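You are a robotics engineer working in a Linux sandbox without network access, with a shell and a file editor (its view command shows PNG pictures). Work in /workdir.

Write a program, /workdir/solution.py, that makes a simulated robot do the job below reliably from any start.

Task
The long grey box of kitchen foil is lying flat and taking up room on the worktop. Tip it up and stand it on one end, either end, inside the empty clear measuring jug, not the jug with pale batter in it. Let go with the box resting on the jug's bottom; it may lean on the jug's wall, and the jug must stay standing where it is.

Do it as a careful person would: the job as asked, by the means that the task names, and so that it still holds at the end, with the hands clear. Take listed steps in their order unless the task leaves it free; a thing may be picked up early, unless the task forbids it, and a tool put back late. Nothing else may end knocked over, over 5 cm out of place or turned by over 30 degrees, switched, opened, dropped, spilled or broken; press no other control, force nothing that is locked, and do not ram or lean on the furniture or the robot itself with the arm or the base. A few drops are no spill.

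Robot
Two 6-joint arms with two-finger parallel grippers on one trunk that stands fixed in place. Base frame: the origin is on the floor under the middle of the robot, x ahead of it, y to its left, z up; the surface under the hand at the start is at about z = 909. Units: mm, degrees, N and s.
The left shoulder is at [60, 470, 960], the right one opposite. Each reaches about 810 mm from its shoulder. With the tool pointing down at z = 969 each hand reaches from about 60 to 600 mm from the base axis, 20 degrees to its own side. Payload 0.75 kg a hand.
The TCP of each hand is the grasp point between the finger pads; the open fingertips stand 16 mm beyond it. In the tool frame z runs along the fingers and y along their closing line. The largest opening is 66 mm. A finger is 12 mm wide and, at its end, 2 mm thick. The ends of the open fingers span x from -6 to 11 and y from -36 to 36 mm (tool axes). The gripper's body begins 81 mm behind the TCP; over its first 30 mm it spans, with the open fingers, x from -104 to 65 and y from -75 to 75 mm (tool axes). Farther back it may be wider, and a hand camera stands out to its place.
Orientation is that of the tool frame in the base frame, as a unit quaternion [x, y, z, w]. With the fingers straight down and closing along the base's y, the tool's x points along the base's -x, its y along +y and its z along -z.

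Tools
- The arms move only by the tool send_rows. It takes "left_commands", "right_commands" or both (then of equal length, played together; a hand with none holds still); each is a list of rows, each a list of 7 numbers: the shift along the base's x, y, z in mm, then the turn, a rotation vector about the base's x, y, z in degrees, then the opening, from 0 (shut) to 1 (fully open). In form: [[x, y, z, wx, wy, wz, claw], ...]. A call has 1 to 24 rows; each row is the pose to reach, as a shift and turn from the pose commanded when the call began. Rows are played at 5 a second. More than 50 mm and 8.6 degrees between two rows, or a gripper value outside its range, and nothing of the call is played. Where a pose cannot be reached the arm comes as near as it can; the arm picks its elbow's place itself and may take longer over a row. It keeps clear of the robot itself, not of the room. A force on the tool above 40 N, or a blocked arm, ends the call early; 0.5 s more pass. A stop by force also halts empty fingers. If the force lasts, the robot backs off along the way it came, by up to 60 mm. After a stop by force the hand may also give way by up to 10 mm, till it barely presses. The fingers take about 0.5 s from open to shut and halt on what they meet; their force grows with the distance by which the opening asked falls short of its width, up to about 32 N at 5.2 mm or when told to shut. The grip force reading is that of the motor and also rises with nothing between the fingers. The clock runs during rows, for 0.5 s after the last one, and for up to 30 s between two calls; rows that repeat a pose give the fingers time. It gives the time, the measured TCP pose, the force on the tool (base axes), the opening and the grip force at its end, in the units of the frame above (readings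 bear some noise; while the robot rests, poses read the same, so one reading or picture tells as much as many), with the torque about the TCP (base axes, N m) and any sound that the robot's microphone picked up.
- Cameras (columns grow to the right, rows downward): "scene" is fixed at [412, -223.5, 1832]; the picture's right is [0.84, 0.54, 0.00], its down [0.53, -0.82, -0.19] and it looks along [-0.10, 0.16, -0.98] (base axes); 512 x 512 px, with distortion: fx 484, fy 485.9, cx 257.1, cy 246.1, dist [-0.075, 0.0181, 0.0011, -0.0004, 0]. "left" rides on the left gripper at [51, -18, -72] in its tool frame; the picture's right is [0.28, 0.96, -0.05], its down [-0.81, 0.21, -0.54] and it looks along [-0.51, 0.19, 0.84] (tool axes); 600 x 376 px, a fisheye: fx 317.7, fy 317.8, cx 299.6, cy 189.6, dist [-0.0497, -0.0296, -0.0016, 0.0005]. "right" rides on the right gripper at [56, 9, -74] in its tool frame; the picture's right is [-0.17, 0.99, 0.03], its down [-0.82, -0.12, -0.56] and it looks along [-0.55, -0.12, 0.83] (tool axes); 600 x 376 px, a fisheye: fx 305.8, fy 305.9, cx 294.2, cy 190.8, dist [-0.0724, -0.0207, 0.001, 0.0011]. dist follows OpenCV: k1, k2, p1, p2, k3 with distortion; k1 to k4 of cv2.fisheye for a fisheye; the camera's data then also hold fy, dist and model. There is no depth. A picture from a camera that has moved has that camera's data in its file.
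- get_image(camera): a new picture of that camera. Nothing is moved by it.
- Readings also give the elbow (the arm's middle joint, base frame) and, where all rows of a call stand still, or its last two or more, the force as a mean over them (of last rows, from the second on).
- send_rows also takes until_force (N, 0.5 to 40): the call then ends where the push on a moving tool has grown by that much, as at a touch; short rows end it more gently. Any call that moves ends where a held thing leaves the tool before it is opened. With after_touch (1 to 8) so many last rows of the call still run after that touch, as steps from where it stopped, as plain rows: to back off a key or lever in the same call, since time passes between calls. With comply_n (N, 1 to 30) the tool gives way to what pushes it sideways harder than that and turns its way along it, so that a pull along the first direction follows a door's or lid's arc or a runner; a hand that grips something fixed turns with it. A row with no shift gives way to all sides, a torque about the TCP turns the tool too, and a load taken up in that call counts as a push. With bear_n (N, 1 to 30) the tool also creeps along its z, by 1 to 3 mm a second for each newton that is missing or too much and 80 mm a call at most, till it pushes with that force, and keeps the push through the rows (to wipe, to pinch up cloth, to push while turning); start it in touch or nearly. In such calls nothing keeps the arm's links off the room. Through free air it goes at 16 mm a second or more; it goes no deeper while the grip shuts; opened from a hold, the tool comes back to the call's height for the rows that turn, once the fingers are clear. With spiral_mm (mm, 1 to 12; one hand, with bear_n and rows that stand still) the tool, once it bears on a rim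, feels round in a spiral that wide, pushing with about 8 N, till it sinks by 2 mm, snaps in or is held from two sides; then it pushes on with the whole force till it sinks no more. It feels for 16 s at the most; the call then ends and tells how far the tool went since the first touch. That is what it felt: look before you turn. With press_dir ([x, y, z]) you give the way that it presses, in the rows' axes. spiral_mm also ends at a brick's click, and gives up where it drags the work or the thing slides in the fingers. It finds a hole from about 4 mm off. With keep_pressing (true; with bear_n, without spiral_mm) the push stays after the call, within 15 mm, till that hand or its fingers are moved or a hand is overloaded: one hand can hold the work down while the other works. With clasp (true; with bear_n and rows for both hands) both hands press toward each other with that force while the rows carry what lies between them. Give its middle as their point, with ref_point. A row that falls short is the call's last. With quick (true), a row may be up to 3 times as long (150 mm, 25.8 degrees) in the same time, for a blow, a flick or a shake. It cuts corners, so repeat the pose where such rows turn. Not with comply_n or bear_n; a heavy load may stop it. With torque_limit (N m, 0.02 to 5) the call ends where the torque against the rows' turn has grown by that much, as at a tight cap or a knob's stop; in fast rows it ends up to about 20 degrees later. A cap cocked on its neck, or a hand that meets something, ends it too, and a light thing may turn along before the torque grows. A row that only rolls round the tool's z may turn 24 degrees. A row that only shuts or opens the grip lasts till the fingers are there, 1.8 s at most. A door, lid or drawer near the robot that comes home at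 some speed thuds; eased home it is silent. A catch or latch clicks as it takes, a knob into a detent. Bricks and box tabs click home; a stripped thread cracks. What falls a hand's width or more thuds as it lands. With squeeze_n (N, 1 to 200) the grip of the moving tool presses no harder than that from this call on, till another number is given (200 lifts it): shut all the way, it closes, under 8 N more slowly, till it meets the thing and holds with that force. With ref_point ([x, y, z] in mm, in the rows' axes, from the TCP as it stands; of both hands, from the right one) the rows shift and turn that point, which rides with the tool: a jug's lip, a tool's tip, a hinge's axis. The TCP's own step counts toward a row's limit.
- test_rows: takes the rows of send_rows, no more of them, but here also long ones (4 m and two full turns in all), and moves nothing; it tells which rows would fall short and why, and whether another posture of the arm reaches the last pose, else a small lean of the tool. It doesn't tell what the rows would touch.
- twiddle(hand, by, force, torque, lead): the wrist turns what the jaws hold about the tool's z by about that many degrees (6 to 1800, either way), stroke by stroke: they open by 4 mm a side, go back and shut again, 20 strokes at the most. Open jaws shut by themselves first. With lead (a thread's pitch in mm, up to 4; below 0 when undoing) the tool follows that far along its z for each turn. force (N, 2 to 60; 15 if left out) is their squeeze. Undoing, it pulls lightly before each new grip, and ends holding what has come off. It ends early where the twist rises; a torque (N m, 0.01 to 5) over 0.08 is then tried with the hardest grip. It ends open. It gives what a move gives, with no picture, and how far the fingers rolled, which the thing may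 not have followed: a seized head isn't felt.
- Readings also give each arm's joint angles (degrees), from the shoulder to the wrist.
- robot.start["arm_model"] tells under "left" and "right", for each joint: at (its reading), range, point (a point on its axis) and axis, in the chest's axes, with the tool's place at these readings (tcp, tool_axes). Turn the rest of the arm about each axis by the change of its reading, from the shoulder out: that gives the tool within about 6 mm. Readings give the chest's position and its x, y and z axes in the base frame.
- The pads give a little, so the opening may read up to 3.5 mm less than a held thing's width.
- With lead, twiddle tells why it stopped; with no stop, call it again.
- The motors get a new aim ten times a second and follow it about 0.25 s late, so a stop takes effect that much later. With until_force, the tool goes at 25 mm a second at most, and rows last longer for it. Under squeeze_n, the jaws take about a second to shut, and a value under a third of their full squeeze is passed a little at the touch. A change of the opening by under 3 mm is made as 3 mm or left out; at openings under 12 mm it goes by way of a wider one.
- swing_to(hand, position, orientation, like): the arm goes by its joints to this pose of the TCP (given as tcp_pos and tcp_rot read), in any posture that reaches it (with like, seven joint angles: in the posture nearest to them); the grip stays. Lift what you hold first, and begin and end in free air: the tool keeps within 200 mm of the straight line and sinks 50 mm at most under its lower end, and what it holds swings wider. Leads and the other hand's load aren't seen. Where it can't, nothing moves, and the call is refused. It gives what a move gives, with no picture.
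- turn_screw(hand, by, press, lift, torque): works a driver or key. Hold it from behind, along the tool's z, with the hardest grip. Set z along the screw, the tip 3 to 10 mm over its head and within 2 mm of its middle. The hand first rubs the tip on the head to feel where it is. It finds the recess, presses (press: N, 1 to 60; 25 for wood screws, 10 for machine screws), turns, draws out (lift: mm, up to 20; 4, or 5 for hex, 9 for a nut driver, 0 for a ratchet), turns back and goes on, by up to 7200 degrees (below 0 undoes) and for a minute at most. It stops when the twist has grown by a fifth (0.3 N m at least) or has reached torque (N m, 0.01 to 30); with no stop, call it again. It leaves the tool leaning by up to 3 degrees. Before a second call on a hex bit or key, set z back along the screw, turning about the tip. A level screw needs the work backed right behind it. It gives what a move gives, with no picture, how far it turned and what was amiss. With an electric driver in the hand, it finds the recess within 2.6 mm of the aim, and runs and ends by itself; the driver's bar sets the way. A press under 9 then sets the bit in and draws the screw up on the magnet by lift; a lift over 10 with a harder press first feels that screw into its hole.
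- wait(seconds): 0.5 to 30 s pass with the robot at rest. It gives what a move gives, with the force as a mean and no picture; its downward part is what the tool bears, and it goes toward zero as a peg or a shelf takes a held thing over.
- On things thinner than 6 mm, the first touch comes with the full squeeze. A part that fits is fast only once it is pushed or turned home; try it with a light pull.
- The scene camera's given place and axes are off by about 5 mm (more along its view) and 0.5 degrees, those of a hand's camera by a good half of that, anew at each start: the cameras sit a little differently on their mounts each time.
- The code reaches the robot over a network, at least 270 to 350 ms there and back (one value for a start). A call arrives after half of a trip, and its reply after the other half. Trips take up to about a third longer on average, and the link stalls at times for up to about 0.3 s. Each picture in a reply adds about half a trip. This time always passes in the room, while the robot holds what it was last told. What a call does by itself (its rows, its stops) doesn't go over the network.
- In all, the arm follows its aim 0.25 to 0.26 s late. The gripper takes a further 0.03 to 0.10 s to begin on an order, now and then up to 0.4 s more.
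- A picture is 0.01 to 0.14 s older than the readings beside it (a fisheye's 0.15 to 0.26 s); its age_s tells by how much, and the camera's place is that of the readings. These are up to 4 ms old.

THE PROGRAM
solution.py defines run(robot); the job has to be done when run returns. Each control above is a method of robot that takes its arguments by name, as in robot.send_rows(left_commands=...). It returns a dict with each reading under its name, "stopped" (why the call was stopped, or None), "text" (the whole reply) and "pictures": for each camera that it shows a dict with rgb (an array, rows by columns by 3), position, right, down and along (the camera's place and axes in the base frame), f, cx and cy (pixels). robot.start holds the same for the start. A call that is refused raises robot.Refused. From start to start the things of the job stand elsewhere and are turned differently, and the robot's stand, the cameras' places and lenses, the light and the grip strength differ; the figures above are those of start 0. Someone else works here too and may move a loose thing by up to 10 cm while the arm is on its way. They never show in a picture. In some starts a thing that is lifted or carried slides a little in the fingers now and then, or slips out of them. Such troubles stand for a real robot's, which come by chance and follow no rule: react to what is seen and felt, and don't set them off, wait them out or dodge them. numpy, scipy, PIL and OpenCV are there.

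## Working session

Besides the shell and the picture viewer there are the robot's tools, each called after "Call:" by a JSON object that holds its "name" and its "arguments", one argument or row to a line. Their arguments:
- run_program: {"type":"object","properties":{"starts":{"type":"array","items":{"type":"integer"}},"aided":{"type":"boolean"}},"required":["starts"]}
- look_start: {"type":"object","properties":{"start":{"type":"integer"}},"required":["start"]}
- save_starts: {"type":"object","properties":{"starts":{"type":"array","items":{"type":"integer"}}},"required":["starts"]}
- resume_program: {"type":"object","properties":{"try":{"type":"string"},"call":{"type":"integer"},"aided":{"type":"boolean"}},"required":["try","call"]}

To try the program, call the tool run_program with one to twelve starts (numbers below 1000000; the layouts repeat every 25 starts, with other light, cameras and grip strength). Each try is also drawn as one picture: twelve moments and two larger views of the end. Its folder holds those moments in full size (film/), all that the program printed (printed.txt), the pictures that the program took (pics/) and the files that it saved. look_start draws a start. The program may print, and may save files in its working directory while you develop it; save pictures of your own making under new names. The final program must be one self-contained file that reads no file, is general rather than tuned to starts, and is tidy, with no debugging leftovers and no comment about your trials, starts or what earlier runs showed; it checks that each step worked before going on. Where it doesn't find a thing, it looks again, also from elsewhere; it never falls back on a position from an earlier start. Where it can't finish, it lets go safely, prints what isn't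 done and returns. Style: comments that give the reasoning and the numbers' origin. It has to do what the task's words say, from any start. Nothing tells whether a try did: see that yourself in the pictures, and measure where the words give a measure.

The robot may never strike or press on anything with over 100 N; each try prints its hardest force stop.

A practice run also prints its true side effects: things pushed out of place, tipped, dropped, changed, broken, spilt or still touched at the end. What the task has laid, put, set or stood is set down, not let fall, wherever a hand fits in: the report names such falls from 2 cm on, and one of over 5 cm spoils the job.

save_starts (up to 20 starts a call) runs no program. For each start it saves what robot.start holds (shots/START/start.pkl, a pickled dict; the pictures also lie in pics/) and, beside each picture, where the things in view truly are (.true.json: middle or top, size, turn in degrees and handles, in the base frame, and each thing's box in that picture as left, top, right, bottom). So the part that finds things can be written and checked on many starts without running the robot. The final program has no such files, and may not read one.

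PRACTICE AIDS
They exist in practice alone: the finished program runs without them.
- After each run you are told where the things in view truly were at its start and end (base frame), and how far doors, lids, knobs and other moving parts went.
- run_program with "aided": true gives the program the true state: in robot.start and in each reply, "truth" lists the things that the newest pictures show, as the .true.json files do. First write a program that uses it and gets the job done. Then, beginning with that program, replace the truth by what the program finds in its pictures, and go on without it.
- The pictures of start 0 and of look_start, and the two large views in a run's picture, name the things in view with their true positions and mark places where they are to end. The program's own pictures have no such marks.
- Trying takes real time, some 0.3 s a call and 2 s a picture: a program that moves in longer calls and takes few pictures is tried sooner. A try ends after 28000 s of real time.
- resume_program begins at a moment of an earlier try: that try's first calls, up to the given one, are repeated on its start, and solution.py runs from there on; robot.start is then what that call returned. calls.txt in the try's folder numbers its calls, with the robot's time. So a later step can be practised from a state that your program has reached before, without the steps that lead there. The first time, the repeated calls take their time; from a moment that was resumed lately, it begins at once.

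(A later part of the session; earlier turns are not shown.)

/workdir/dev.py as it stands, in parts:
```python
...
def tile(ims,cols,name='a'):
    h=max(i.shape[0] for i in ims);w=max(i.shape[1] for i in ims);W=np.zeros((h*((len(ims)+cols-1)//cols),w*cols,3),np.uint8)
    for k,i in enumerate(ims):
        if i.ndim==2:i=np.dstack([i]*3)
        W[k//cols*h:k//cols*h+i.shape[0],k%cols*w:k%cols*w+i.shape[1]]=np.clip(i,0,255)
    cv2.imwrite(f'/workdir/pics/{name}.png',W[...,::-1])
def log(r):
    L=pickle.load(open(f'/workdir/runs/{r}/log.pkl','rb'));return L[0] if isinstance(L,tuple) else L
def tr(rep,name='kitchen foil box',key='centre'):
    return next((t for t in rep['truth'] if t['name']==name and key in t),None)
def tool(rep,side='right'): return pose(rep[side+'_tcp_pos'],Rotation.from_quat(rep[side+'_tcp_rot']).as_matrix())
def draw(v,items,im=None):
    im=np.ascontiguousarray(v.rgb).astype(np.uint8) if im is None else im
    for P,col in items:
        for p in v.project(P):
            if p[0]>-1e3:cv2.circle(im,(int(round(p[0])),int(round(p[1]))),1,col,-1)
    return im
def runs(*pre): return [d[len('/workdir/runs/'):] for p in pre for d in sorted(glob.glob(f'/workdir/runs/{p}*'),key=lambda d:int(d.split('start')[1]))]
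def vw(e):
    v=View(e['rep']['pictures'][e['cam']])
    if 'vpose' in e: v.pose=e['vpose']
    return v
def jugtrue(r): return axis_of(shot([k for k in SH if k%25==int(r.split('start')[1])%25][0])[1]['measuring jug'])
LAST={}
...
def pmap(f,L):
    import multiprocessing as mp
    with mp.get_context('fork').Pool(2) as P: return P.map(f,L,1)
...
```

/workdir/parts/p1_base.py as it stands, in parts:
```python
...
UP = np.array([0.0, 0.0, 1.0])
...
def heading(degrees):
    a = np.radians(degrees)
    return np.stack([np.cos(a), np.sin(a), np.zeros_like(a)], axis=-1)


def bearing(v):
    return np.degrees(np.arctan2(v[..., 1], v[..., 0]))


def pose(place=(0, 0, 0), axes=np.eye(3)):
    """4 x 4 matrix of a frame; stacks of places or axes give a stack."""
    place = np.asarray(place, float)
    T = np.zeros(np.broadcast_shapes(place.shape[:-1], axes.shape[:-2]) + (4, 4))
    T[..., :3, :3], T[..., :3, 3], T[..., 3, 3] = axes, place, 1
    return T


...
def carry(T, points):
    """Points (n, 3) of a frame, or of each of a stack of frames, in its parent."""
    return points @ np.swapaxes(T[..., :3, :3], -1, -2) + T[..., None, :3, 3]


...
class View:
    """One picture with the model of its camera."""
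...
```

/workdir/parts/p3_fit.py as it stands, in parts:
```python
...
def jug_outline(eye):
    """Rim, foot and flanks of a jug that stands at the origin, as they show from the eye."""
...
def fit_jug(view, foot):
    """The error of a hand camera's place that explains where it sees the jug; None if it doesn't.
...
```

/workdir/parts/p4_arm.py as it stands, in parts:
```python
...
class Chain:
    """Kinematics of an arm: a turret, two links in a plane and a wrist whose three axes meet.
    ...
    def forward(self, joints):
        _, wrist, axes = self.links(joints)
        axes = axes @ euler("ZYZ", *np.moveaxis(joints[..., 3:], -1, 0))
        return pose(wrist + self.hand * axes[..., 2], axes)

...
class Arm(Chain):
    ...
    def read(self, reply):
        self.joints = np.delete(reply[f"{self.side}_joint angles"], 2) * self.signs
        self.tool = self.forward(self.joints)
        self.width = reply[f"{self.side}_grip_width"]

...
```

```bash
cd /workdir && cat runs/009_start29/printed.txt | cut -c1-260; echo; head -40 runs/009_start19/printed.txt | cut -c1-260; echo; head -8 runs/009_start33/printed.txt | cut -c1-260
```

```text
  swing_to r n0 t2.0 [330.9, -469.7, 1166.9] [  0.  -28.8  99.7   0.1  85.5   0. ] F [9.3, 0.7, 11.4] w 65.9  
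  swing_to l n0 t4.2 [331.0, 468.8, 1166.5] [  0.2 -28.7  99.7   0.1  85.6   0.3] F [8.7, -1.2, 10.7] w 65.9  
  pic 0 scene ([460.0, -142.0, 936.0], 95.0, 0, [914.0, 959.0])
PLAN right [ 454.  -138.   932.5] jug [440. 152. 910.] t 0.6 end -84 s 80 tilt 0 costs 0.0 0.0 1.6 facing 39 lean 12
  swing_to r n0 t7.8 [460.2, -219.8, 1118.7] [ 32.    8.7  70.3  -0.1  79.5 -63.4] F [-13.9, -9.1, -10.2] w 65.9  
  send_rows r n4 t9.4 [463.2, -215.4, 1045.1] [ 32.2  14.1  75.4   0.2  77.2 -64.2] F [2.1, 1.7, 6.8] w 65.9  
    err [ 0.8  2.2 -1.7] way [ 1.  1.  1.  1. -1. -1.] q-sent [-0.   0.4 -0.  -0.1  0.1  0.2]
  pic 2 right ([460.0, -142.0, 936.0], 95.0, 0, [914.0, 959.0])
fit_lying_box [ 468.8 -140.4  933.6] [ 0.  0. 91.] match 0.96 t 0.3
PLAN right [ 468.8 -140.4  933.6] jug [454.8 149.6 911.1] t 0.4 end -89 s 80 tilt 0 costs 0.0 0.0 1.9 facing 37 lean 12
  send_rows r n4 t12.2 [471.0, -223.1, 991.9] [ 31.1  20.2  75.7  -0.2  77.9 -59.9] F [-13.5, -7.7, -4.6] w 65.9  
    err [ 0.8 -2.5 -0.9] way [-1.   1.   0.2 -1.   1.   1. ] q-sent [ 0.1  0.6  0.3  0.1 -0.  -0.5]
  pic 5 right ([460.0, -142.0, 936.0], 95.0, 0, [914.0, 959.0])
fit_lying_box [ 469.1 -143.1  932.6] [ 0.  0. 91.] match 0.94 t 0.3
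PLAN right [ 469.1 -143.1  932.6] jug [455.1 146.9 910.1] t 0.4 end -89 s 80 tilt 0 costs 0.0 0.0 1.7 facing 37 lean 12
  send_rows r n2 t14.4 [471.2, -222.6, 987.2] [ 31.   20.2  76.5   0.   76.9 -59.8] F [2.7, 3.0, 7.0] w 65.9  
    err [0.8 0.1 3.1] way [-1.   1.   1.   1.  -1.   0.6] q-sent [ 0.   0.2 -0.  -0.3  0.1 -0.2]
  send_rows r n2 t15.7 [470.0, -223.3, 983.3] [ 31.   20.7  76.5   0.   77.3 -59.8] F [-6.1, -3.7, 0.6] w 65.9  
    err [-0.2 -0.5 -1.3] way [-0.6  1.   0.4  1.   1.  -0.9] q-sent [-0.1  0.3  0.3 -0.3 -0.3  0.2]
  send_rows r n5 t17.5 [469.7, -222.5, 952.1] [ 31.1  24.4  76.5   0.2  77.4 -60.2] F [-7.5, -4.8, 0.5] w 65.9  
    err [-0.9  0.9 -0.2] way [-0.2  1.   0.8  1.  -0.4 -1. ] q-sent [-0.1  0.4 -0.  -0.1  0.2 -0. ]
  send_rows r n3 t18.9 [470.6, -223.4, 936.3] [ 31.   26.3  76.6  -0.2  77.1 -59.8] F [-11.4, -6.5, 0.1] w 65.9  
    err [ 0.3 -1.  -0.6] way [-0.8  1.  -0.1 -1.  -0.6  1. ] q-sent [-0.   0.3  0.5  0.1  0.2 -0.3]
  send_rows r n3 t21.1 [470.8, -223.7, 936.4] [ 31.1  26.3  76.6  -0.3  77.1 -59.5] F [-8.9, -5.3, 1.0] w 43.8  
  send_rows r n19 t25.7 [462.6, -21.6, 1143.3] [ 66.   30.2  68.  -92.2  68.3 -81.8] F [6.6, 14.8, 1.5] w 43.8  
    err [-0.3  1.3 -6.9] way [ 1.  -0.1  1.  -1.  -1.  -1. ] q-sent [-0.1  1.8  0.3  0.8  0.1  0.3]
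  pic 12 right ([461.0, -34.0, 1058.0], -138.0, 86, [935.0, 1180.0])
fit_held_box [-1.1 -2.  -0.9] [ 0.4 -1.6 -0.4] match 0.92 t 0.7
  pic 14 scene ([461.0, -34.0, 1058.0], -138.0, 86, [935.0, 1180.0])
  swing_to l n0 t29.4 [270.8, 301.7, 1202.4] [ 27.4 -33.3  99.5  15.3  81.2 -11.8] F [1.2, 0.2, -6.5] w 65.9  
  wait r n0 t31.6 [462.6, -21.6, 1143.2] [ 66.   30.2  68.  -92.3  68.3 -81.8] F [6.4, 15.5, 1.6] w 43.8  
  pic 15 left ([461.0, -34.0, 1058.0], -138.0, 86, [935.0, 1180.0])
fit_jug [-18.5 -22.4  21.5] [-4.1 -0.5 -2.3] match 0.61 t 0.8
  send_rows r n8 t35.0 [432.9, -37.9, 1285.5] [  55.6    4.7   88.2 -130.9   25.   -46.8] F [9.2, 16.6, 3.9] w 43.8  
    err [ 0.5 -1.9  4.1] way [-1. -1.  1. -1. -1.  1.] q-sent [-0.1  2.5  0.1  0.3 -0.1 -0.2]
  pic 18 right ([451.0, -35.0, 1204.0], 40.0, 101, [1081.0, 1326.0])
fit_held_box [-0.5  0.1  0.3] [-0.9 -1.2 -0.6] match 0.96 t 1.2
  send_rows r n7 t38.5 [430.6, 109.2, 1278.4] [  65.    33.5   46.2 -100.    27.7  -80.7] F [-9.1, -22.2, -6.5] w 43.8  
    err [-0.1  1.  -2.9] way [ 1.  1. -1.  1.  1. -1.] q-sent [-0.2  0.6  0.8  0.6 -0.1 -0.3]
  pic 21 left ([449.0, 115.0, 1196.0], 46.0, 101, [1074.0, 1319.0])
  still 0.58
fit_upright_box [ 25.5 -16.5  -6.8] [-1.  -0.7  4.9] match 0.67 t 0.4
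  send_rows r n3 t40.8 [407.7, 129.6, 1273.0] [ 69.7  39.8  35.5 -92.3  36.1 -91.3] F [-8.6, -26.0, -8.5] w 43.8  
    err [-1.1  0.6 -0.1] way [ 1.  1. -1.  1.  1. -1.] q-sent [-0.2  0.3  1.5 -0.2 -0.5  0.6]
  pic 24 left ([426.0, 135.0, 1190.0], 44.0, 100, [1067.0, 1313.0])
  still 0.57
fit_upright_box [ 23.8 -21.1  -9.1] [-2.1 -0.6  1.2] match 0.58 t 0.7
  send_rows r n5 t43.6 [417.7, 137.6, 1229.1] [ 68.1  38.5  44.5 -97.8  32.1 -82. ] F [3.4, 12.5, 2.2] w 43.8  
    err [  1.4   3.4 -10.7] way [-1.   1.   1.  -0.9 -1.   1. ] q-sent [ 0.1  1.1  1.  -0.5  0.2  0.8]
  send_rows r n4 t45.2 [422.0, 141.2, 1212.5] [ 67.9  39.4  44.8 -96.2  31.9 -83.1] F [-3.9, -8.4, 0.0] w 43.8  
    err [-1.2 -2.9  9.5] way [-1.  1.  1.  1. -1. -1.] q-sent [ 0.2  0.5  0.6 -0.4  0.4  0.7]
TROUBLE rim
  send_rows r n24 t50.8 [464.8, -55.9, 1143.9] [ 65.2  30.1  66.9 -88.9  76.5 -73.7] F [-7.3, -16.2, -5.0] w 43.8  
  send_rows r n17 t55.0 [472.0, -221.6, 939.2] [ 31.2  25.9  76.6  -0.1  76.5 -59.8] F [2.5, 3.0, 5.7] w 43.8  
    err [0.9 2.9 3.4] way [-1.  1.  1.  1. -1. -1.] q-sent [ 0.4  0.1  0.6 -0.3 -0.2  0.7]
  send_rows r n3 t56.6 [471.7, -221.3, 939.1] [ 31.1  25.9  76.6   0.1  76.5 -59.9] F [0.2, 1.2, 4.1] w 65.9  
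  send_rows r n9 t59.2 [470.1, -224.8, 1105.4] [ 30.8  10.4  70.3   0.1  79.  -60.6] F [-2.4, -0.6, -10.3] w 65.9  
    err [ 1.  -2.   6.3] way [-1. -1. -1.  1.  1. -1.] q-sent [ 0.   2.2  0.3 -0.1  0.2 -0.1]
  swing_to r n0 t60.9 [333.0, -469.3, 1167.3] [  0.2 -28.9  99.8   0.   84.9  -0.2] F [9.3, 0.5, 7.8] w 65.9  
  swing_to r n0 t61.9 [332.6, -469.8, 1166.6] [  0.1 -28.9  99.9   0.   84.9  -0.1] F [10.0, 0.5, 7.6] w 65.9  
  swing_to l n0 t63.5 [327.5, 467.5, 1172.4] [  0.1 -30.1  99.9   0.5  85.   -0.3] F [-1.3, -0.4, 2.7] w 65.9  
  pic 30 scene ([464.0, -139.0, 936.0], 95.0, 0, [914.0, 959.0])
PLAN right [ 458.  -138.   932.5] jug [440. 152. 910.] t 0.5 end -84 s 80 tilt 0 costs 0.0 0.0 1.6 facing 39 lean 12
  swing_to r n0 t67.0 [464.6, -220.0, 1118.5] [ 31.7   9.6  69.   -0.1  80.1 -63.7] F [-12.5, -8.3, -9.4] w 65.9  
  send_rows r n4 t68.6 [467.0, -216.0, 1044.8] [ 32.   14.7  74.6   0.   77.4 -64.6] F [-1.9, -1.2, 2.6] w 65.9  
    err [ 0.5  1.7 -2. ] way [ 1.  1.  1.  1. -1. -1.] q-sent [-0.   0.3  0.2 -0.3 -0.1 -0. ]
  pic 32 right ([464.0, -139.0, 936.0], 95.0, 0, [914.0, 959.0])
fit_lying_box [ 473.5 -140.1  933.7] [ 0.   0.  91.5] match 0.95 t 0.5
PLAN right [ 473.5 -140.1  933.7] jug [455.5 149.9 911.2] t 0.3 end -88 s 80 tilt 0 costs 0.0 0.0 1.9 facing 37 lean 12
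  send_rows r n4 t71.2 [475.4, -221.2, 994.3] [ 30.9  20.8  74.4   0.1  78.2 -60.5] F [-17.4, -9.4, -7.0] w 65.9  
    err [-0.5 -1.1  1.2] way [-1.  1. -1.  1.  1.  1.] q-sent [ 0.2 -0.   1.3 -0.2 -0.5 -0.4]
  pic 35 right ([464.0, -139.0, 936.0], 95.0, 0, [914.0, 959.0])
fit_lying_box [ 472.7 -140.3  932.2] [-0.   0.  91.5] match 0.95 t 0.3
PLAN right [ 472.7 -140.3  932.2] jug [454.7 149.7 909.7] t 0.4 end -88 s 80 tilt 0 costs 0.0 0.0 1.8 facing 38 lean 12
  send_rows r n2 t73.5 [475.9, -220.5, 984.4] [ 30.9  21.9  74.4   0.1  78.1 -60.2] F [4.1, 2.5, 5.7] w 65.9  
    err [ 1.2 -0.4  0.3] way [ 0.5  1.   1.  -0.  -1.   1. ] q-sent [-0.2  0.2  0.1  0.1  0.1 -0.2]
  send_rows r n5 t75.3 [473.9, -219.5, 950.2] [ 31.3  25.6  75.   -0.3  77.9 -60.5] F [-11.9, -7.6, -1.8] w 65.9  
    err [-1.1  0.6 -2.1] way [ 1.   1.   0.8 -1.  -0.9 -1. ] q-sent [-0.   0.4  0.2 -0.   0.3  0.1]
  send_rows r n3 t76.7 [476.1, -219.3, 938.2] [ 31.   27.3  74.4   0.1  77.8 -60.5] F [-16.3, -8.6, -4.1] w 65.9  
    err [1.7 0.9 2.6] way [-1.   1.  -1.   1.  -0.6 -0.3] q-sent [ 0.2  0.4  0.6 -0.3  0.1 -0.1]
  send_rows r n3 t78.9 [476.7, -219.7, 938.3] [ 30.9  27.4  74.3   0.2  77.9 -60.5] F [-12.3, -7.8, 0.3] w 44.0  
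  send_rows r n19 t83.5 [465.1, -18.4, 1142.6] [ 65.9  31.1  66.8 -92.6  68.2 -81.9] F [5.5, 13.3, 2.1] w 43.8  
    err [-0.5  1.9 -6.6] way [ 1.   0.1  1.  -1.  -1.  -1. ] q-sent [-0.1  1.8 -0.1  0.5  0.2  0.3]
  pic 41 right ([465.0, -31.0, 1059.0], -143.0, 85, [936.0, 1181.0])
fit_held_box [ 0.5 -1.8  1. ] [ 0.1 -2.8 -0.5] match 0.93 t 0.7
  pic 43 scene ([465.0, -31.0, 1059.0], -143.0, 85, [936.0, 1181.0])
  swing_to l n0 t87.1 [270.7, 303.7, 1202.9] [ 27.1 -33.7  99.8  15.3  81.  -11.9] F [2.1, 0.1, -7.1] w 65.9  
  wait r n0 t89.4 [465.0, -18.3, 1142.6] [ 65.9  31.1  66.9 -92.6  68.1 -81.9] F [5.7, 14.0, 2.5] w 43.8  
  pic 44 left ([465.0, -31.0, 1059.0], -143.0, 85, [936.0, 1181.0])
fit_jug [-17.  -26.2  22.1] [-4.4 -0.7 -2.5] match 0.62 t 0.5
  send_rows r n9 t93.0 [431.2, -34.9, 1280.7] [  56.     5.2   89.  -134.2   26.7  -42.9] F [9.1, 16.4, 2.0] w 43.8  
    err [-1.7 -0.8  2.1] way [-1. -1.  1. -1. -1.  1.] q-sent [ 0.4  2.7 -0.   0.9  0.5 -0.6]
  pic 47 right ([451.0, -30.0, 1201.0], 43.0, 101, [1078.0, 1323.0])
fit_held_box [-0.4 -0.2  0.7] [-0.3 -1.  -0.4] match 0.96 t 0.7
  send_rows r n7 t96.4 [429.0, 111.6, 1277.5] [  65.2   33.9   46.5 -104.    28.   -77.3] F [-12.6, -22.1, -7.5] w 43.8  
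    err [-0.2  1.9 -1.2] way [ 1.  1. -1.  1. -1. -1.] q-sent [ 0.2  1.   0.3  0.9  0.5 -0.8]
  pic 50 left ([450.0, 118.0, 1198.0], 44.0, 101, [1075.0, 1320.0])
  still 0.59
fit_upright_box [ 24.5 -14.9  -7.7] [-0.9 -0.5  5. ] match 0.64 t 0.4
  send_rows r n3 t98.6 [408.5, 128.4, 1272.1] [ 69.7  39.8  36.6 -95.8  36.8 -88.2] F [-8.9, -26.9, -8.2] w 43.8  
    err [ 1.6 -1.1 -0.4] way [ 1.  1. -1.  1.  1. -1.] q-sent [ 0.   0.8  0.9 -0.1  0.   0.1]
  pic 53 left ([429.0, 134.0, 1191.0], 43.0, 100, [1069.0, 1314.0])
  still 0.59
fit_upright_box [ 22.8 -18.8  -9.1] [-2.2 -0.8  1.6] match 0.64 t 0.4
  send_rows r n5 t101.3 [418.0, 135.1, 1229.6] [  68.1   38.    45.8 -100.3   32.7  -79.4] F [-0.8, -0.7, 0.5] w 43.8  
    err [ 1.7  1.6 -8.3] way [-1.   1.   1.  -0.7 -1.   1. ] q-sent [ 0.2  1.1  0.7 -0.1  0.3  0.1]
  send_rows r n4 t102.9 [422.8, 142.0, 1205.9] [ 68.   39.8  45.5 -98.4  32.7 -80.4] F [-6.8, -11.0, -2.2] w 43.8  
    err [ 0.1 -1.6  5.1] way [-1.  1.  1.  1. -1. -1.] q-sent [ 0.2  0.8  0.3  0.6  0.3 -0.1]
  pic 57 left ([436.0, 143.0, 1124.0], 54.0, 94, [1002.0, 1246.0])
  still 0.56
fit_upright_box [0.6 1.9 1.6] [0.7 0.1 5.4] match 0.68 t 0.3
  send_rows r n7 t105.9 [431.0, 155.9, 1145.7] [  67.7   43.9   47.3 -101.1   32.5  -76.7] F [1.9, 4.4, 4.7] w 43.8  
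    err [-0.  -0.6  3.3] way [-1.  1.  1. -1.  1.  1.] q-sent [ 0.1  0.6  0.4  0.3 -0.3  0.4]
  send_rows r n6 t107.9 [431.3, 155.7, 1120.1] [  67.7   44.5   51.3 -108.7   34.   -68.5] F [8.8, 16.6, 7.6] w 43.8  
    err [ 0.4 -0.9  8.4] way [-0.3  1.   1.  -1.   1.   1. ] q-sent [-0.1  0.3 -0.1 -0.3 -0.2  0.2]
  pic 61 left ([442.0, 150.0, 1038.0], -6.0, 91, [918.0, 1159.0])
  still 0.46
fit_upright_box [-5.5  0.9  1.2] [0.2 0.9 0.2] match 0.50 t 0.3
  send_rows r n3 t110.3 [431.4, 155.1, 1117.8] [  67.7   44.5   51.5 -108.2   34.   -68.9] F [0.6, 4.0, 4.0] w 65.9  
  send_rows r n9 t112.9 [323.6, 82.3, 1166.3] [  76.8   19.7   84.5 -112.5   45.2  -61.4] F [6.5, 19.4, 0.3] w 65.9  
    err [-1.7  1.9 -0.1] way [ 1. -1.  1.  1.  1. -1.] q-sent [-0.1  2.7 -0.2 -0.4 -0.1  0.5]
  swing_to r n0 t116.1 [332.5, -469.5, 1167.1] [  0.6 -28.9  99.8  -0.6  85.    0. ] F [9.9, 0.9, 9.0] w 65.9  
  pic 64 left ([443.0, 150.0, 1038.0], 36.0, 90, [918.0, 1158.0])
  still 0.47
fit_upright_box [-5.2  1.5  0.6] [0.4 1.8 1.2] match 0.61 t 0.6
  swing_to r n0 t118.1 [332.4, -469.5, 1167.0] [  0.  -28.9  99.8   0.1  85.    0. ] F [9.5, 1.7, 8.6] w 65.9  
  swing_to l n0 t119.7 [327.8, 467.3, 1172.6] [  0.6 -30.2  99.9   0.   84.9   0.1] F [0.0, -1.2, 3.0] w 65.9  
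real time 235
                                                                                                                                                                                                                                                                    

  swing_to r n0 t1.5 [331.2, -468.0, 1165.4] [  0.3 -28.8  99.9   0.2  85.5   0.1] F [9.7, 1.9, 8.7] w 66.0  
  swing_to l n0 t3.1 [331.4, 469.7, 1166.1] [  0.  -28.6  99.6   0.1  85.8   0. ] F [8.5, -1.8, 8.4] w 66.0  
  pic 0 scene ([524.0, -296.0, 926.0], 87.0, 0, [903.0, 948.0])
PLAN right [ 526.  -302.   932.5] jug [536.   4. 910.] t 0.6 end 88 s 80 tilt 0 costs 0.0 0.0 1.0 facing 65 lean 6
  swing_to r n0 t7.7 [529.0, -224.3, 1119.9] [ 27.7  24.8  45.5   0.   90.2 119.6] F [-20.7, -10.6, -13.2] w 66.0  
  send_rows r n4 t9.4 [530.1, -222.7, 1045.5] [ 27.7  27.9  53.7   0.2  86.4 119.8] F [3.5, 1.0, 6.6] w 66.0  
    err [ 1.  -0.5 -0.6] way [ 1.  1.  1. -0. -1.  1.] q-sent [-0.3 -0.1  0.4  0.2  0.1 -0.3]
  pic 2 right ([524.0, -296.0, 926.0], 87.0, 0, [903.0, 948.0])
fit_lying_box [ 522.8 -297.7  914.5] [-0.   0.  85.8] match 0.94 t 0.3
PLAN right [ 522.8 -297.7  914.5] jug [532.8   8.3 892. ] t 0.3 end 85 s 80 tilt 0 costs 0.0 0.0 0.9 facing 65 lean 0
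  send_rows r n4 t12.2 [530.5, -217.1, 969.4] [ 28.4  33.3  58.7  -0.3  82.3 122.3] F [-10.4, -5.3, -0.5] w 66.0  
    err [ 1.4  1.  -4.5] way [ 1.  1.  1. -1. -1.  1.] q-sent [-0.2  0.6  0.2  0.1 -0.1 -0.5]
  pic 5 right ([524.0, -296.0, 926.0], 87.0, 0, [903.0, 948.0])
fit_lying_box [ 522.4 -299.6  916.4] [-0.   0.  85.7] match 0.93 t 0.3
PLAN right [ 522.4 -299.6  916.4] jug [532.4   6.4 893.9] t 0.3 end 85 s 80 tilt 0 costs 0.0 0.0 0.9 facing 65 lean 0
  send_rows r n2 t14.7 [528.2, -219.1, 967.5] [ 28.1  33.1  59.2   0.1  82.6 122.7] F [21.5, 12.2, 1.0] w 66.0  
    err [-0.3  0.2 -0.4] way [-1. -1.  1.  1.  1.  1.] q-sent [ 0.1  2.7  0.2 -0.2 -0.5 -0.1]
  send_rows r n5 t16.5 [527.9, -219.9, 942.3] [ 28.1  36.2  58.6   0.   83.4 122.1] F [-16.8, -9.5, -2.1] w 66.0  
    err [-0.8 -0.4  6. ] way [-1.  1. -1. -0.  1. -1.] q-sent [ 0.1  0.2  0.7  0.   0.2 -0. ]
  send_rows r n3 t18.0 [529.2, -219.5, 920.4] [ 28.1  38.4  58.9  -0.1  82.4 122.5] F [-20.9, -11.4, -1.7] w 66.0  
    err [ 0.4 -0.2  0.1] way [-0.9  1.  -1.  -0.1  0.   1. ] q-sent [ 0.1 -0.   1.  -0.1 -0.  -0.3]
  send_rows r n3 t20.7 [530.0, -218.6, 920.0] [ 28.1  38.6  58.5   0.1  82.3 122.5] F [-8.0, -2.4, 2.7] w 43.9  
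  send_rows r n19 t25.3 [525.0, -243.0, 1129.7] [ 4.5 15.4 94.2 95.4 72.8 69.9] F [1.1, 2.1, 4.7] w 43.8  
    err [-1.3  0.7 -3.8] way [-1.  1.  1.  1.  1. -1.] q-sent [ 0.1  0.2 -0.  -0.9 -0.4  0.4]
  pic 11 right ([522.0, -249.0, 1046.0], 87.0, 87, [925.0, 1167.0])
fit_held_box [-4.1 -1.2  2.6] [ 0.4 -0.7  0.1] match 0.89 t 0.8
  pic 13 scene ([522.0, -249.0, 1046.0], 87.0, 87, [925.0, 1167.0])
  swing_to l n0 t29.5 [353.5, 183.6, 1181.8] [ 35.8  -7.3  81.6  18.1  76.2 -11.8] F [-9.2, 8.1, -8.6] w 66.0  
  wait r n0 t31.9 [525.1, -243.2, 1129.6] [ 4.5 15.4 94.2 95.4 72.8 69.9] F [0.8, 0.9, 3.5] w 43.8  
  pic 14 left ([523.0, -249.0, 1046.0], 87.0, 87, [925.0, 1167.0])
fit_jug [ 0.7  8.2 -0.8] [-1.9  2.4  4. ] match 0.58 t 0.5
  send_rows r n9 t35.7 [526.4, -142.9, 1270.3] [21.   9.8 75.9 86.6 44.1 95.7] F [-14.9, -7.1, -8.4] w 44.0  
    err [ 0.7  2.  -2.3] way [ 1.  1. -1. -1. -1.  1.] q-sent [-0.   0.5  0.8 -0.1  0.1 -0.2]
  pic 17 right ([527.0, -142.0, 1181.0], -127.0, 93, [1059.0, 1302.0])
fit_held_box [-9.2 -0.2 -0.3] [0.1 3.8 0.1] match 0.90 t 0.8
  send_rows r n7 t39.2 [530.7, -1.8, 1280.7] [ 36.7  29.1  41.6  53.6  35.6 130.1] F [-22.0, -14.3, -13.0] w 43.8  
    err [-0.5 -2.8 -1.2] way [ 1.  1. -1. -1.  1.  1.] q-sent [-0.3 -0.3  2.3  0.7 -0.5 -1.3]
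  pic 20 left ([531.0, -4.0, 1189.0], -149.0, 92, [1067.0, 1310.0])
  still 0.57
fit_upright_box [  3.1 -14.7  -9.6] [ 1.4 -1.5 -2.7] match 0.64 t 0.4

  swing_to r n0 t2.1 [331.2, -469.2, 1166.0] [  0.  -28.7  99.7   0.2  85.6  -0.2] F [9.9, 0.8, 10.4] w 65.9  
  swing_to l n0 t4.3 [330.8, 468.5, 1166.8] [  0.3 -29.   99.9   0.   85.4   0.4] F [8.4, -1.3, 10.7] w 65.9  
  pic 0 scene ([483.0, -174.0, 926.0], 106.0, 0, [903.0, 948.0])
PLAN right [ 474.  -178.   932.5] jug [444. 124. 910.] t 0.3 end 108 s 80 tilt 10 costs 0.6 0.1 1.2 facing 77 lean 12
  swing_to r n0 t8.7 [436.4, -74.9, 1112.6] [ 50.3  42.1  15.5 -11.3 108.5 118.6] F [-2.7, -4.0, 1.3] w 65.9  
TROUBLE the right arm does not reach
  send_rows r n3 t10.2 [437.2, -73.9, 1108.4] [ 50.3  42.1  16.4 -11.3 108.  118.7] F [5.2, 5.1, 3.9] w 65.9  
  swing_to r n0 t12.9 [331.2, -469.5, 1165.8] [  0.4 -28.9 100.   -0.3  85.3   0.3] F [9.0, 1.8, 10.2] w 65.9  
```

```bash
cd /workdir && cut -c1-220 runs/009_start17/calls.txt | sed -n 25,40p; python - <<'E'
from dev import *
L=log('009_start17')
s=L[0]['rep']
print(s['arm_model']['right']['range'])
E
grep -n -B6 -A6 "left the tool" runs/008_start8/printed.txt | cut -c1-250 | head -40
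```

```text
25 43.4 s send_rows
26 45.1 s send_rows
27 45.4 s get_image
28 48.3 s send_rows
29 50.3 s send_rows
30 51.6 s send_rows
31 51.9 s get_image
32 54.6 s send_rows
33 57.9 s swing_to
34 59.7 s swing_to
35 60.0 s get_image
36 61.8 s swing_to
37 62.9 s swing_to
38 63.2 s get_image
39 65.1 s swing_to
40 66.1 s swing_to
[[-175.0, 175.0], [-104.0, 70.0], [0.0, 0.0], [2.0, 178.0], [-175.0, 175.0], [-105.0, 126.0], [-175.0, 175.0]]
21-    err [-0.4  1.4  1.4] [ 0.1  0.2 -0.6  0.2  0.4 -0.1] way [-0.3 -1.  -1.   1.   1.  -1. ] q-sent [-0.1  2.9  0.3 -0.1  0.2 -0.1]
22-  send_rows r n7 t19.5 [465.3, -91.2, 932.1] [ 43.2  44.6  45.4  -0.3  89.5 114.9] F [-20.8, -20.1, -6.0] w 66.0  
23-    err [ 0.6 -0.   3.2] [ 0.1 -0.5  0.2 -0.3 -0.3  0.3] way [-0.9  1.  -1.  -1.   1.   0.4] q-sent [ 0.   0.6  0.5 -0.  -0.  -0.1]
24-  send_rows r n2 t20.8 [463.4, -89.5, 929.7] [ 43.2  44.9  45.3   0.5  89.6 114.5] F [-19.5, -18.1, -4.0] w 66.0  
25-    err [-1.5  1.9  0.8] [ 0.1 -0.2  0.1  0.5 -0.2 -0.1] way [-1.  1. -1.  1.  1. -1.] q-sent [ 0.1  0.4  0.6  0.1 -0.2 -0. ]
26-  send_rows r n3 t22.8 [463.9, -89.7, 929.8] [ 43.2  45.3  44.6   0.3  90.1 114.5] F [-5.2, -6.0, 1.6] w 43.8  
27:  send_rows r n19 t25.6 [454.8, -65.4, 1015.9] [ 37.9  33.4  53.5  23.2  79.7 109.5] F [-1.8, -0.5, -1.4] w 0.0 stopped in row 6 (right hand): the held thing left the tool; the commanded pose is now the measured one {'stopped in row 6 (right hand)
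28:ODD ['time: 25.6', "right joints allow a turn about the tool's z of: [60.0, -280.0]", 'stopped in row 6 (right hand): the held thing left the tool; the commanded pose is now the measured one']
29:TROUBLE the right arm was stopped (stopped in row 6 (right hand): the held thing left the tool; the commanded pose is now the measured one)
30-  send_rows r n3 t27.5 [454.8, -65.4, 1015.9] [ 37.9  33.4  53.5  23.2  79.7 109.5] F [-2.6, -2.2, -2.2] w 65.5  
31-  send_rows r n8 t29.9 [464.5, -121.0, 1130.3] [ 30.9  22.2  52.6  27.6  83.3 104.1] F [-2.2, 0.1, -9.0] w 65.5  
32-    err [ 2.8  2.2 -1.2] [-0.   1.1 -1.6  0.1  0.7  0.5] way [-1. -1. -1.  1.  1. -1.] q-sent [ 0.2  2.1 -1.2 -0.   0.5  0.7]
33-  swing_to r n0 t32.3 [332.2, -469.1, 1166.1] [  0.4 -28.9 100.   -0.2  85.    0.3] F [9.2, 1.9, 8.7] w 65.5  
34-  swing_to l n0 t33.4 [330.6, 469.3, 1166.7] [  0.1 -29.   99.9   0.   85.4   0. ] F [7.5, -0.3, 5.9] w 66.0  
35-  pic 13 scene ([481.0, -157.0, 926.0], 105.0, 0, [903.0, 948.0])
```

```bash
cd /workdir && grep -B5 "TROUBLE rim" runs/009_start19/printed.txt | cut -c1-200; grep -h still runs/009_*/printed.txt | awk '{printf "%s ",$2}'
```

```text
  pic 24 left ([513.0, -1.0, 1183.0], -138.0, 99, [1059.0, 1306.0])
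  still 0.54
fit_upright_box [  4.1 -15.6 -11.8] [ 1.7 -0.5 -3.6] match 0.61 t 0.4
  send_rows r n5 t46.0 [510.5, 0.8, 1244.4] [34.5 27.5 55.1 85.1 41.9 94.7] F [2.0, -0.6, 4.6] w 43.8  
    err [-2.1 -0.9  6.3] way [ 0.9  1.   1.   1.  -0.7 -1. ] q-sent [-0.1  0.4  0.1 -0.3 -0.  -0.1]
TROUBLE rim
--
  pic 53 left ([523.0, 4.0, 1182.0], -144.0, 95, [1060.0, 1305.0])
  still 0.50
fit_upright_box [ -3.  -19.4  -6. ] [ 0.1 -0.1 -2.7] match 0.61 t 0.3
  send_rows r n5 t108.4 [522.0, 7.7, 1229.8] [37.2 26.  61.3 92.2 30.3 88.3] F [0.7, 1.2, 3.2] w 44.0  
    err [-2.9 -1.8  8.1] way [-0.1  1.   1.   1.   0.2 -1. ] q-sent [ 0.1  0.4  0.3 -0.2 -0.1  0. ]
TROUBLE rim
--
  pic 83 left ([523.0, 4.0, 1185.0], -142.0, 95, [1063.0, 1308.0])
  still 0.52
fit_upright_box [ -3.7 -20.2  -6.6] [ 0.2 -0.1 -2.8] match 0.57 t 0.3
  send_rows r n5 t171.2 [522.7, 6.8, 1233.7] [37.2 26.  59.8 87.6 30.3 92.7] F [1.2, -1.3, 4.3] w 44.0  
    err [-2.2 -1.6  7.5] way [ 1.  1.  1.  1. -1. -1.] q-sent [-0.1  0.2  0.4 -0.1  0.1 -0.1]
TROUBLE rim
--
  pic 112 left ([523.0, 6.0, 1177.0], -140.0, 96, [1054.0, 1300.0])
  still 0.50
fit_upright_box [ -1.2 -13.6 -13.1] [ 2.1 -0.6 -2.9] match 0.61 t 0.4
  send_rows r n5 t233.0 [524.0, 6.9, 1235.8] [37.  26.5 57.8 82.8 30.7 97.5] F [0.9, 0.5, 4.7] w 44.0  
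    err [-0.5 -2.2  6.6] way [-0.3  1.   1.   1.  -1.  -1. ] q-sent [-0.1  0.2  0.7  0.3  0.2 -0.8]
TROUBLE rim
0.50 0.49 0.47 0.41 0.43 0.51 0.48 0.45 0.40 0.38 0.56 0.53 0.47 0.38 0.43 0.52 0.48 0.42 0.37 0.38 0.54 0.52 0.50 0.33 0.53 0.53 0.45 0.40 0.46 0.57 0.54 0.55 0.50 0.54 0.52 0.55 0.50 0.55 0.51 0.46 0.41 0.40 0.47 0.45 0.41 0.29 0.37 0.58 0.57 0.59 0.59 0.56 0.46 0.47 0.52 0.54 0.50 0.41 0.43 0.63 0.57 0.52 0.42 0.46 0.51 0.53 0.48 0.39 0.42 
```

```bash
cd /workdir && cat > solution.py <<'E'
def run(robot):
    def odd(r): return [l for l in r['text'].splitlines() if not l.startswith(('left_', 'chest'))]
    for rows in ([[0,0,0,0,0,0,0]], [[0,0,0,0,0,0,1]], [[0,0,10,0,0,0,1]], [[0,0,-20,0,0,0,0]], [[0,0,-40,0,0,0,0]]):
        print(rows, robot.test_rows(right_commands=rows)['text'])
    print(odd(robot.send_rows(right_commands=[[0,0,0,0,0,0,1]]*3, squeeze_n=15)))
    print(odd(robot.send_rows(right_commands=[[0,0,0,0,0,0,1]]*3, squeeze_n=15)))
E
```

```text
(no output)
```

Call:
{"name": "resume_program", "arguments": {
  "try": "009_start17",
  "call": 31,
  "aided": true
}}

```text
start 17: the program ran to its end; ended at 58 s after 7 calls; force stops 0; side effects: the hand isn't clear of box kitchen foil; picture: runs/010_start17/film.png
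truly, at the start (base frame, mm): kitchen foil box middle [459.0, -311.0, 935.0], turned 73.0 degrees; measuring jug top [504.0, -8.0, 916.0], turned 83.0 degrees; measuring jug middle [506.0, 7.0, 985.0], turned 83.0 degrees; stock cubes box middle [427.0, -551.0, 937.0], turned 92.0 degrees; dessert spoon middle [639.0, 72.0, 918.0], turned 59.0 degrees; batter jug middle [623.0, -455.0, 985.0], turned -97.0 degrees; orange half middle [637.0, -36.0, 930.0], turned 84.0 degrees; orange half middle [618.0, -181.0, 930.0], turned 126.0 degrees; tumbler middle [684.0, -303.0, 959.0], turned 93.0 degrees
truly, at the end (base frame, mm): kitchen foil box middle [503.0, -6.0, 1036.0], turned -162.0 degrees; measuring jug top [504.0, -8.0, 916.0], turned 83.0 degrees; measuring jug middle [506.0, 7.0, 985.0], turned 83.0 degrees; orange half middle [637.0, -36.0, 930.0], turned 84.0 degrees; dessert spoon middle [639.0, 72.0, 918.0], turned 59.0 degrees; orange half middle [618.0, -181.0, 930.0], turned 126.0 degrees; rice bowl middle [708.0, 146.0, 938.0], turned 29.0 degrees; tumbler middle [684.0, -303.0, 959.0], turned 93.0 degrees; mug middle [837.0, 120.0, 958.0], turned 110.0 degrees; preparation unit top drawer middle [580.0, 214.0, 764.0], slid to 0.0 (shut 0.0, open 420.0)
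truly, parts that move: waffle iron switch slides from 0 (shut) to 2 (open) mm: -0 at the start, -0 to -0 on the way, -0 at the end; waffle iron lid turns from 0 (shut) to 102 (open) degrees: -0 at the start, -0 to -0 on the way, -0 at the end; preparation unit top drawer slides from 0 (shut) to 420 (open) mm: 0 at the start, 0 to 0 on the way, 0 at the end
[[0, 0, 0, 0, 0, 0, 0]] every row is in reach
[[0, 0, 0, 0, 0, 0, 1]] every row is in reach
[[0, 0, 10, 0, 0, 0, 1]] every row is in reach
[[0, 0, -20, 0, 0, 0, 0]] every row is in reach
[[0, 0, -40, 0, 0, 0, 0]] every row is in reach
['time: 55.9', 'right_tcp_pos: [496.6, -3.8, 1121.5]', 'right_tcp_rot: [0.689, 0.111, 0.708, -0.11]', 'right_ft_force: [-0.4, 0.2, 0.7]', 'right_mean force: [-0.78, -0.73, -0.39]', 'right_moment: [0.09, 0.12, 0.01]', 'right_grip_width: 65.9', 'right_finger_force: 0.0', 'right_joint angles: [58.7, 26.3, 0.0, 80.3, -110.3, 44.1, -64.4]', 'right_elbow: [157.0, -311.1, 1202.1]', "right hand out of reach, approached as far as the arm can: row 1 (row 1: the arm can't take that pose from this posture; short by 0.0 mm and 3.0 degrees)", "right joints allow a turn about the tool's z of: [240.0, -110.0]"]
['time: 57.3', 'right_tcp_pos: [496.6, -3.8, 1121.5]', 'right_tcp_rot: [0.689, 0.111, 0.708, -0.11]', 'right_ft_force: [-0.2, 0.7, 0.4]', 'right_mean force: [-0.04, -0.09, 0.07]', 'right_moment: [0.06, 0.15, 0.0]', 'right_grip_width: 65.9', 'right_finger_force: 0.0', 'right_joint angles: [58.7, 26.3, 0.0, 80.3, -110.3, 44.1, -64.4]', 'right_elbow: [157.0, -311.1, 1202.1]', "right joints allow a turn about the tool's z of: [240.0, -110.0]"]
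```

```bash
cd /workdir
cat > t13.py <<'E'
from dev import *
for r in runs('008','009'):
    L=log(r);J=jugtrue(r);o=[]
    t0=[tr(e['rep']) for e in L if e['kind']=='pic' and tr(e['rep'])][0];z=t0['foot_top_z'][0]
    for e in L:
        if e['kind'] in('fit_held_box','fit_upright_box'):
            t=tr(e['rep'])
            if t: o.append('%s%d'%(e['kind'][4],t['foot_top_z'][0]-z-145)+('(%.0f)'%(e['out']@np.linalg.inv(e['args'][1]))[0,3] if e['kind'][4]=='h' and e['out'] is not None else ''))
    print(r,' '.join(o))
E
python t13.py; cat t9.py t12.py
```

```text
008_start0 h-103(-2) h32(-0) u33 u14 u-62 u-141 u-141
008_start1 h-119(-2) h19(-0) u20 u14 u-50 u-141 u-141
008_start2 h-119(-2) h16(-0) u16 u16 u-49 u-141 u-141
008_start3 h-116(1) h28(-3) u31 u14 u-64 u-141 u-141
008_start4 h-112(-0) h21(-0) u19 u4 u8 u13
008_start6 h-121(-0) h17(0) u20 u13 u-52 u-141 u-141
008_start7 h-105(0) h35(0) u32 u11 u-41 u-141 u-141
008_start8 h-119(7) h8(-10) u9 u10 u-54 u-141 u-141
008_start9 h-119(-1) h29(-0) u25 u11 u-41 u-141 u-141
008_start10 h-105(-2) h22(-0) u20 u13 u-47 u-141 u-141
008_start11 h-129(1) h19(-0) u11 u15 u-51 u-141 u-141
008_start12 h-118(-2) h27(-0) u22 u7 u-54 u-141 u-141
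009_start13 h-108(-1) h29(-3) u36 u12 u-58 u-141 u-141
009_start14 h-104(-1) h20(-2) u24 u12 u-62 u-141 u-141
009_start15 h-118(0) h23(-0) u25 u13 u-63 u-141 u-141
009_start16 h-103(-2) h33(-0) u35 u14 u-61 u-141 u-141
009_start17 h-117(-1) h28(-6) u19 u19 u-57 u-141
009_start18 h-112(0) h21(0) u17 u11 u-61 u-141 u-141
009_start19 h-123(-4) h11(-9) u19 u11 h-120(-1) h24(-0) u25 u12 h-122(-5) h24(-0) u23 u15 h-119(-1) h22(-0) u25 u6 h-120(-4) h11(-7) u22 u12 u-66 u-141 u-141
009_start26 h-127(-2) h24(-0) u20 u15 u-63 u-141 u-141
009_start29 h-124(-1) h22(-1) u15 u8 h-123(1) h19(-0) u16 u10 u-57 u-141 u-141
009_start30 h-124(-1) h16(-0) u15 u9 u-61 u-141 u-141
009_start33 h-104(-1) h35(0) u29 u9 u-59 u-141 u-141
009_start34 h-130(-9) h14(-3) u11 u7 u-63 u-141 u-141
from dev import *
def one(r):
    o=[];n=0;L=log(r);C=Chain(L[0]['rep'],'right');E=[]
    for e in L:
        if e['kind']=='move':q=e['q'];held=e['held']
        if e['kind']=='fit_held_box' and e['out'] is not None:H=e['out']
        if e['kind']=='fit_jug':
            J=e['args'][0];v0=vw(e);Jt=np.array(tr(e['rep'],'measuring jug','top')['top'])-4*UP
            a=heading(bearing(J-v0.eye));F=np.array([a,np.cross(UP,a),UP]);err=fit_jug(v0,J);o.append('j%.2f'%LAST['m'])
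        if e['kind']=='fit_upright_box' and held:
            b=tr(e['rep']);c=np.array(b['centre'])-Jt
            v=View(e['rep']['pictures'][e['cam']]);v.pose=np.linalg.inv(err)@v.pose;ed=Edges(v);ed.keep_new(v0)
            B=fit_upright_box(ed,C.forward(q)@H)
            if B is None:o.append('None');continue
            d=F@(B[:3,3]-J-c);E.append(d)
            o.append('%s%.2f(%4.1f %4.1f %4.1f)'%(d.round().astype(int),LAST['m'],*LAST['x'][3:]))
    print(r[4:],*o,flush=True);return E
E=np.concatenate([e for e in pmap(one,runs(*sys.argv[1:])) if e]);print(E.mean(0),E.std(0))
from dev import *
def one(r):
    L=log(r);d=L[0]['rep'];e=next(e for e in L if e['kind']=='pic' and e['cam']=='scene')
    S=Survey(vw(e),910.);j=S.empty_jug();B,c=S.lying_box();room=Room(S,B);arms=[Chain(d,k) for k in ('right','left')]
    rng=np.random.default_rng(int(r.split('start')[1]));o=[];bad=[]
    H=S.heights(room.STEP,B);im=np.dstack([255-H*1.3]*3).astype(np.uint8);im=cv2.resize(im,None,fx=2,fy=2,interpolation=cv2.INTER_NEAREST)
    while len(o)<N:
        M=pose(heading(rng.uniform(0,360))*rng.uniform(50,100))@B
        if room.gap(carry(M,BOX_SKIN))<=0 or S.inset(carry(M,BOX_SKIN)).min()<0:continue
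        g=plan_grasp(room,arms,M,j)
        if g is None:
            o.append('none');P=(carry(M,box_corners()[[0,2,6,4]])[:,:2]-room.origin[:2])/3+1
            cv2.polylines(im,[P[:,::-1].round().astype(np.int32)],True,(255,0,0));continue
        G=np.linalg.inv(g.hold);c2,e=plan_entry(room,g.arm,g.hold,g.tipping[-1],j)
        o.append('%s%.1f'%('RL'[arms.index(g.arm)].strip('R'),max(room.cost(g.arm,approach(g.arm,g.box@G,(0,25,55,110))),room.cost(g.arm,g.tipping),c2)))
    print(r,*o,flush=True);return im[10:230,40:380],o.count('none')
N=int(sys.argv[1]);R=pmap(one,runs(*sys.argv[2:]));tile([r[0] for r in R],4);print(sum(r[1] for r in R)/N/len(R))
```

```bash
cd /workdir && cat > t14.py <<'E'
from dev import *
import re
A=[];B=[]
for r in runs('008','009'):
    t=open(f'runs/{r}/printed.txt').read().splitlines();J=[]
    for l in t:
        if l.startswith('TROUBLE'):J=[]
        if l.startswith('PLAN'): J.append(np.array(re.findall(r'\[([^\]]*)\]',l)[0].split(),float))
        if l.startswith('fit_upright') and 'None' not in l:
            e=np.array(re.findall(r'\[([^\]]*)\]',l)[0].split(),float);s=J[-1]-J[0];print(r,s,e,e-s);A.append(e);B.append(e-s);break
for X in (A,B):X=np.array(X);print(X.mean(0),X.std(0),np.abs(X).max(0))
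def one(r):
    o=[]
    for e in log(r):
        if e['kind']=='fit_jug':
            v=vw(e);J=e['args'][0];fit_jug(v,J);o.append('true %.2f |'%LAST['m']);a=heading(bearing(J-v.eye));b=np.cross(UP,a)
            for d in (b*170,-b*170,-a*150,a*250,a*200+b*200,a*200-b*200,-a*130+b*130,-a*130-b*130):
                fit_jug(v,J+d);o.append('%.2f'%LAST['m'])
            break
    print(r,*o,flush=True)
pmap(one,runs('008','009'))
E
python t14.py
```

```text
008_start0 [ 4.4 -6.9 -0.5] [ 1.4 -0.4  7. ] [-3.   6.5  7.5]
008_start1 [-4.6  3.9  1.9] [-4.3 -0.2 -7.3] [ 0.3 -4.1 -9.2]
008_start2 [11.9 -7.7  3.5] [  1.8   3.6 -12.4] [-10.1  11.3 -15.9]
008_start3 [ 2.8 -1.   0.6] [ 17.4 -16.8   0.4] [ 14.6 -15.8  -0.2]
008_start4 [12.8 19.5  2.9] [19.9 -8.  -0.8] [  7.1 -27.5  -3.7]
008_start6 [-0.9 -9.6  5.8] [-9.5  0.2 -6.1] [ -8.6   9.8 -11.9]
008_start7 [-4.3  5.1 12.7] [11.5 -3.5  2.7] [ 15.8  -8.6 -10. ]
008_start8 [ 4.   1.7 -8.6] [ -6.   -6.  -14.7] [-10.   -7.7  -6.1]
008_start9 [ 2.2 -6.1 -0.9] [ 9.5 -1.8 -0.5] [7.3 4.3 0.4]
008_start10 [-9.7 -7.4  1.2] [-21.   11.3  -3.7] [-11.3  18.7  -4.9]
008_start11 [-4.2 -6.8 -2.6] [ -0.2 -12.5 -17.2] [  4.   -5.7 -14.6]
008_start12 [ 8.6 -3.9  8.4] [ 16.2 -10.6  -0.4] [ 7.6 -6.7 -8.8]
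009_start13 [-9.   6.6 -6.4] [-0.4  9.6  7.5] [ 8.6  3.  13.9]
009_start14 [-2.4  6.7  5.7] [ 1.3 -2.5 -0.2] [ 3.7 -9.2 -5.9]
009_start15 [ 8.  -6.3  1.6] [-1.4  0.8 -3.3] [-9.4  7.1 -4.9]
009_start16 [-9.4  0.5 -5.1] [  4.1 -14.4   8.4] [ 13.5 -14.9  13.5]
009_start17 [ 3.7  0.5 -0.8] [  4.6 -10.2  -9.1] [  0.9 -10.7  -8.3]
009_start18 [-6.9 -1.8  6.7] [-3.9 -0.2 -6. ] [  3.    1.6 -12.7]
009_start19 [ -3.6   2.4 -16.1] [  3.1 -14.7  -9.6] [  6.7 -17.1   6.5]
009_start26 [ 8.8 -5.1  0.8] [-10.8  -3.3  -6.4] [-19.6   1.8  -7.2]
009_start29 [15.1 -5.1  0.1] [ 25.5 -16.5  -6.8] [ 10.4 -11.4  -6.9]
009_start30 [-5.8 -3.6  1.1] [-3.1 -7.5 -9.2] [  2.7  -3.9 -10.3]
009_start33 [ 15.3   1.5 -12.5] [  3.  -18.5   3.6] [-12.3 -20.   16.1]
009_start34 [-1.3 -6.3 -0.6] [-8.4 -7.2 -7. ] [-7.1 -0.9 -6.4]
[ 2.1 -5.4 -3.8] [10.4  7.8  6.7] [25.5 18.5 17.2]
[ 0.6 -4.2 -3.8] [ 9.5 10.8  8.8] [19.6 27.5 16.1]
008_start1 true 0.56 | 0.23 0.24 0.28 0.30 0.24 0.24 0.19 0.29
008_start0 true 0.58 | 0.18 0.23 0.17 0.33 0.25 0.31 0.22 0.30
008_start2 true 0.53 | 0.22 0.26 0.16 0.30 0.26 0.25 0.20 0.21
008_start3 true 0.51 | 0.34 0.22 0.16 0.27 0.35 0.24 0.35 0.24
008_start4 true 0.57 | 0.32 0.23 0.17 0.28 0.31 0.23 0.29 0.25
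008_start6 true 0.56 | 0.25 0.25 0.23 0.31 0.26 0.20 0.24 0.23
008_start7 true 0.54 | 0.26 0.24 0.20 0.25 0.35 0.21 0.30 0.25
008_start8 true 0.51 | 0.25 0.20 0.13 0.37 0.32 0.22 0.20 0.20
008_start9 true 0.52 | 0.20 0.31 0.17 0.30 0.29 0.31 0.21 0.22
008_start10 true 0.55 | 0.21 0.21 0.14 0.29 0.34 0.20 0.33 0.26
008_start11 true 0.54 | 0.28 0.23 0.16 0.32 0.25 0.30 0.20 0.26
008_start12 true 0.59 | 0.25 0.16 0.18 0.27 0.25 0.26 0.24 0.25
009_start13 true 0.50 | 0.20 0.24 0.17 0.30 0.38 0.21 0.25 0.29
009_start14 true 0.57 | 0.25 0.22 0.20 0.31 0.34 0.20 0.21 0.29
009_start15 true 0.59 | 0.29 0.25 0.20 0.25 0.40 0.26 0.26 0.24
009_start16 true 0.54 | 0.34 0.25 0.15 0.34 0.25 0.31 0.20 0.26
009_start17 true 0.58 | 0.37 0.23 0.21 0.32 0.45 0.23 0.23 0.22
009_start18 true 0.60 | 0.32 0.18 0.20 0.35 0.31 0.27 0.19 0.18
009_start19 true 0.58 | 0.20 0.23 0.16 0.33 0.31 0.21 0.17 0.24
009_start26 true 0.46 | 0.20 0.25 0.14 0.26 0.29 0.21 0.13 0.23
009_start29 true 0.61 | 0.27 0.23 0.16 0.28 0.33 0.24 0.31 0.24
009_start30 true 0.59 | 0.18 0.17 0.17 0.31 0.32 0.27 0.17 0.19
009_start33 true 0.63 | 0.31 0.22 0.16 0.40 0.36 0.24 0.17 0.27
009_start34 true 0.53 | 0.23 0.21 0.21 0.28 0.35 0.25 0.22 0.25
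```

```bash
cd /workdir && python - <<'E'
from dev import *
L=log('009_start26');s=L[0]['rep'];C=Chain(s,'right');print(C.upper,C.fore,C.hand,C.crank,C.shoulder,C.low,C.high)
m=np.linalg.inv(tool(s))@View(s['pictures']['right']).pose
for q in ([0,-30,100,0,85,0],[0,-15,60,0,110,0],[0,-5,50,0,115,0],[0,5,40,0,115,0],[0,5,40,0,100,0],[0,-10,45,0,115,0]):
    T=C.forward(np.array(q,float));print(q,T[:3,3],np.degrees(np.arccos(-T[2,2])),(T@m)[:3,3],np.degrees(np.arccos(-(T@m)[2,2])))
e=next(e for e in L if e['kind']=='fit_jug');v=vw(e);J=e['args'][0]
im=draw(v,[(carry(e['out']@pose(J),jug_outline(v.eye-J)[0,::3]),(255,0,0))])
tile([im,vw([e for e in L if e['kind']=='pic'][-1]).rgb],2)
E
```

```text
305.84221422164734 299.9739488688976 199.71714998967917 11.225053823136662 [  60.  -469.9  960.2] [-172. -101.   30. -172.   12. -172.] [172.  67. 175. 172. 123. 172.]
[0, -30, 100, 0, 85, 0] [ 327.9 -469.9 1171.4] 25.000000000000004 [ 247.4 -451.6 1215.2] 57.46567582303188
[0, -15, 60, 0, 110, 0] [ 336.4 -469.9 1296.5] 24.99999999999999 [ 256.  -451.6 1340.3] 57.46567582303188
[0, -5, 50, 0, 115, 0] [ 373.6 -469.9 1288.7] 19.999999999999993 [ 297.3 -451.6 1339.4] 52.514945600741484
[0, 5, 40, 0, 115, 0] [ 425.9 -469.9 1278.3] 19.999999999999993 [ 349.6 -451.6 1329. ] 52.514945600741484
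[0, 5, 40, 0, 100, 0] [ 472.1 -469.9 1302.4] 34.999999999999986 [ 385.3 -451.6 1331.6] 67.38134421102808
[0, -10, 45, 0, 115, 0] [ 338.5 -469.9 1338.7] 30.000000000000004 [ 254.5 -451.6 1375.4] 62.42159145239293
```

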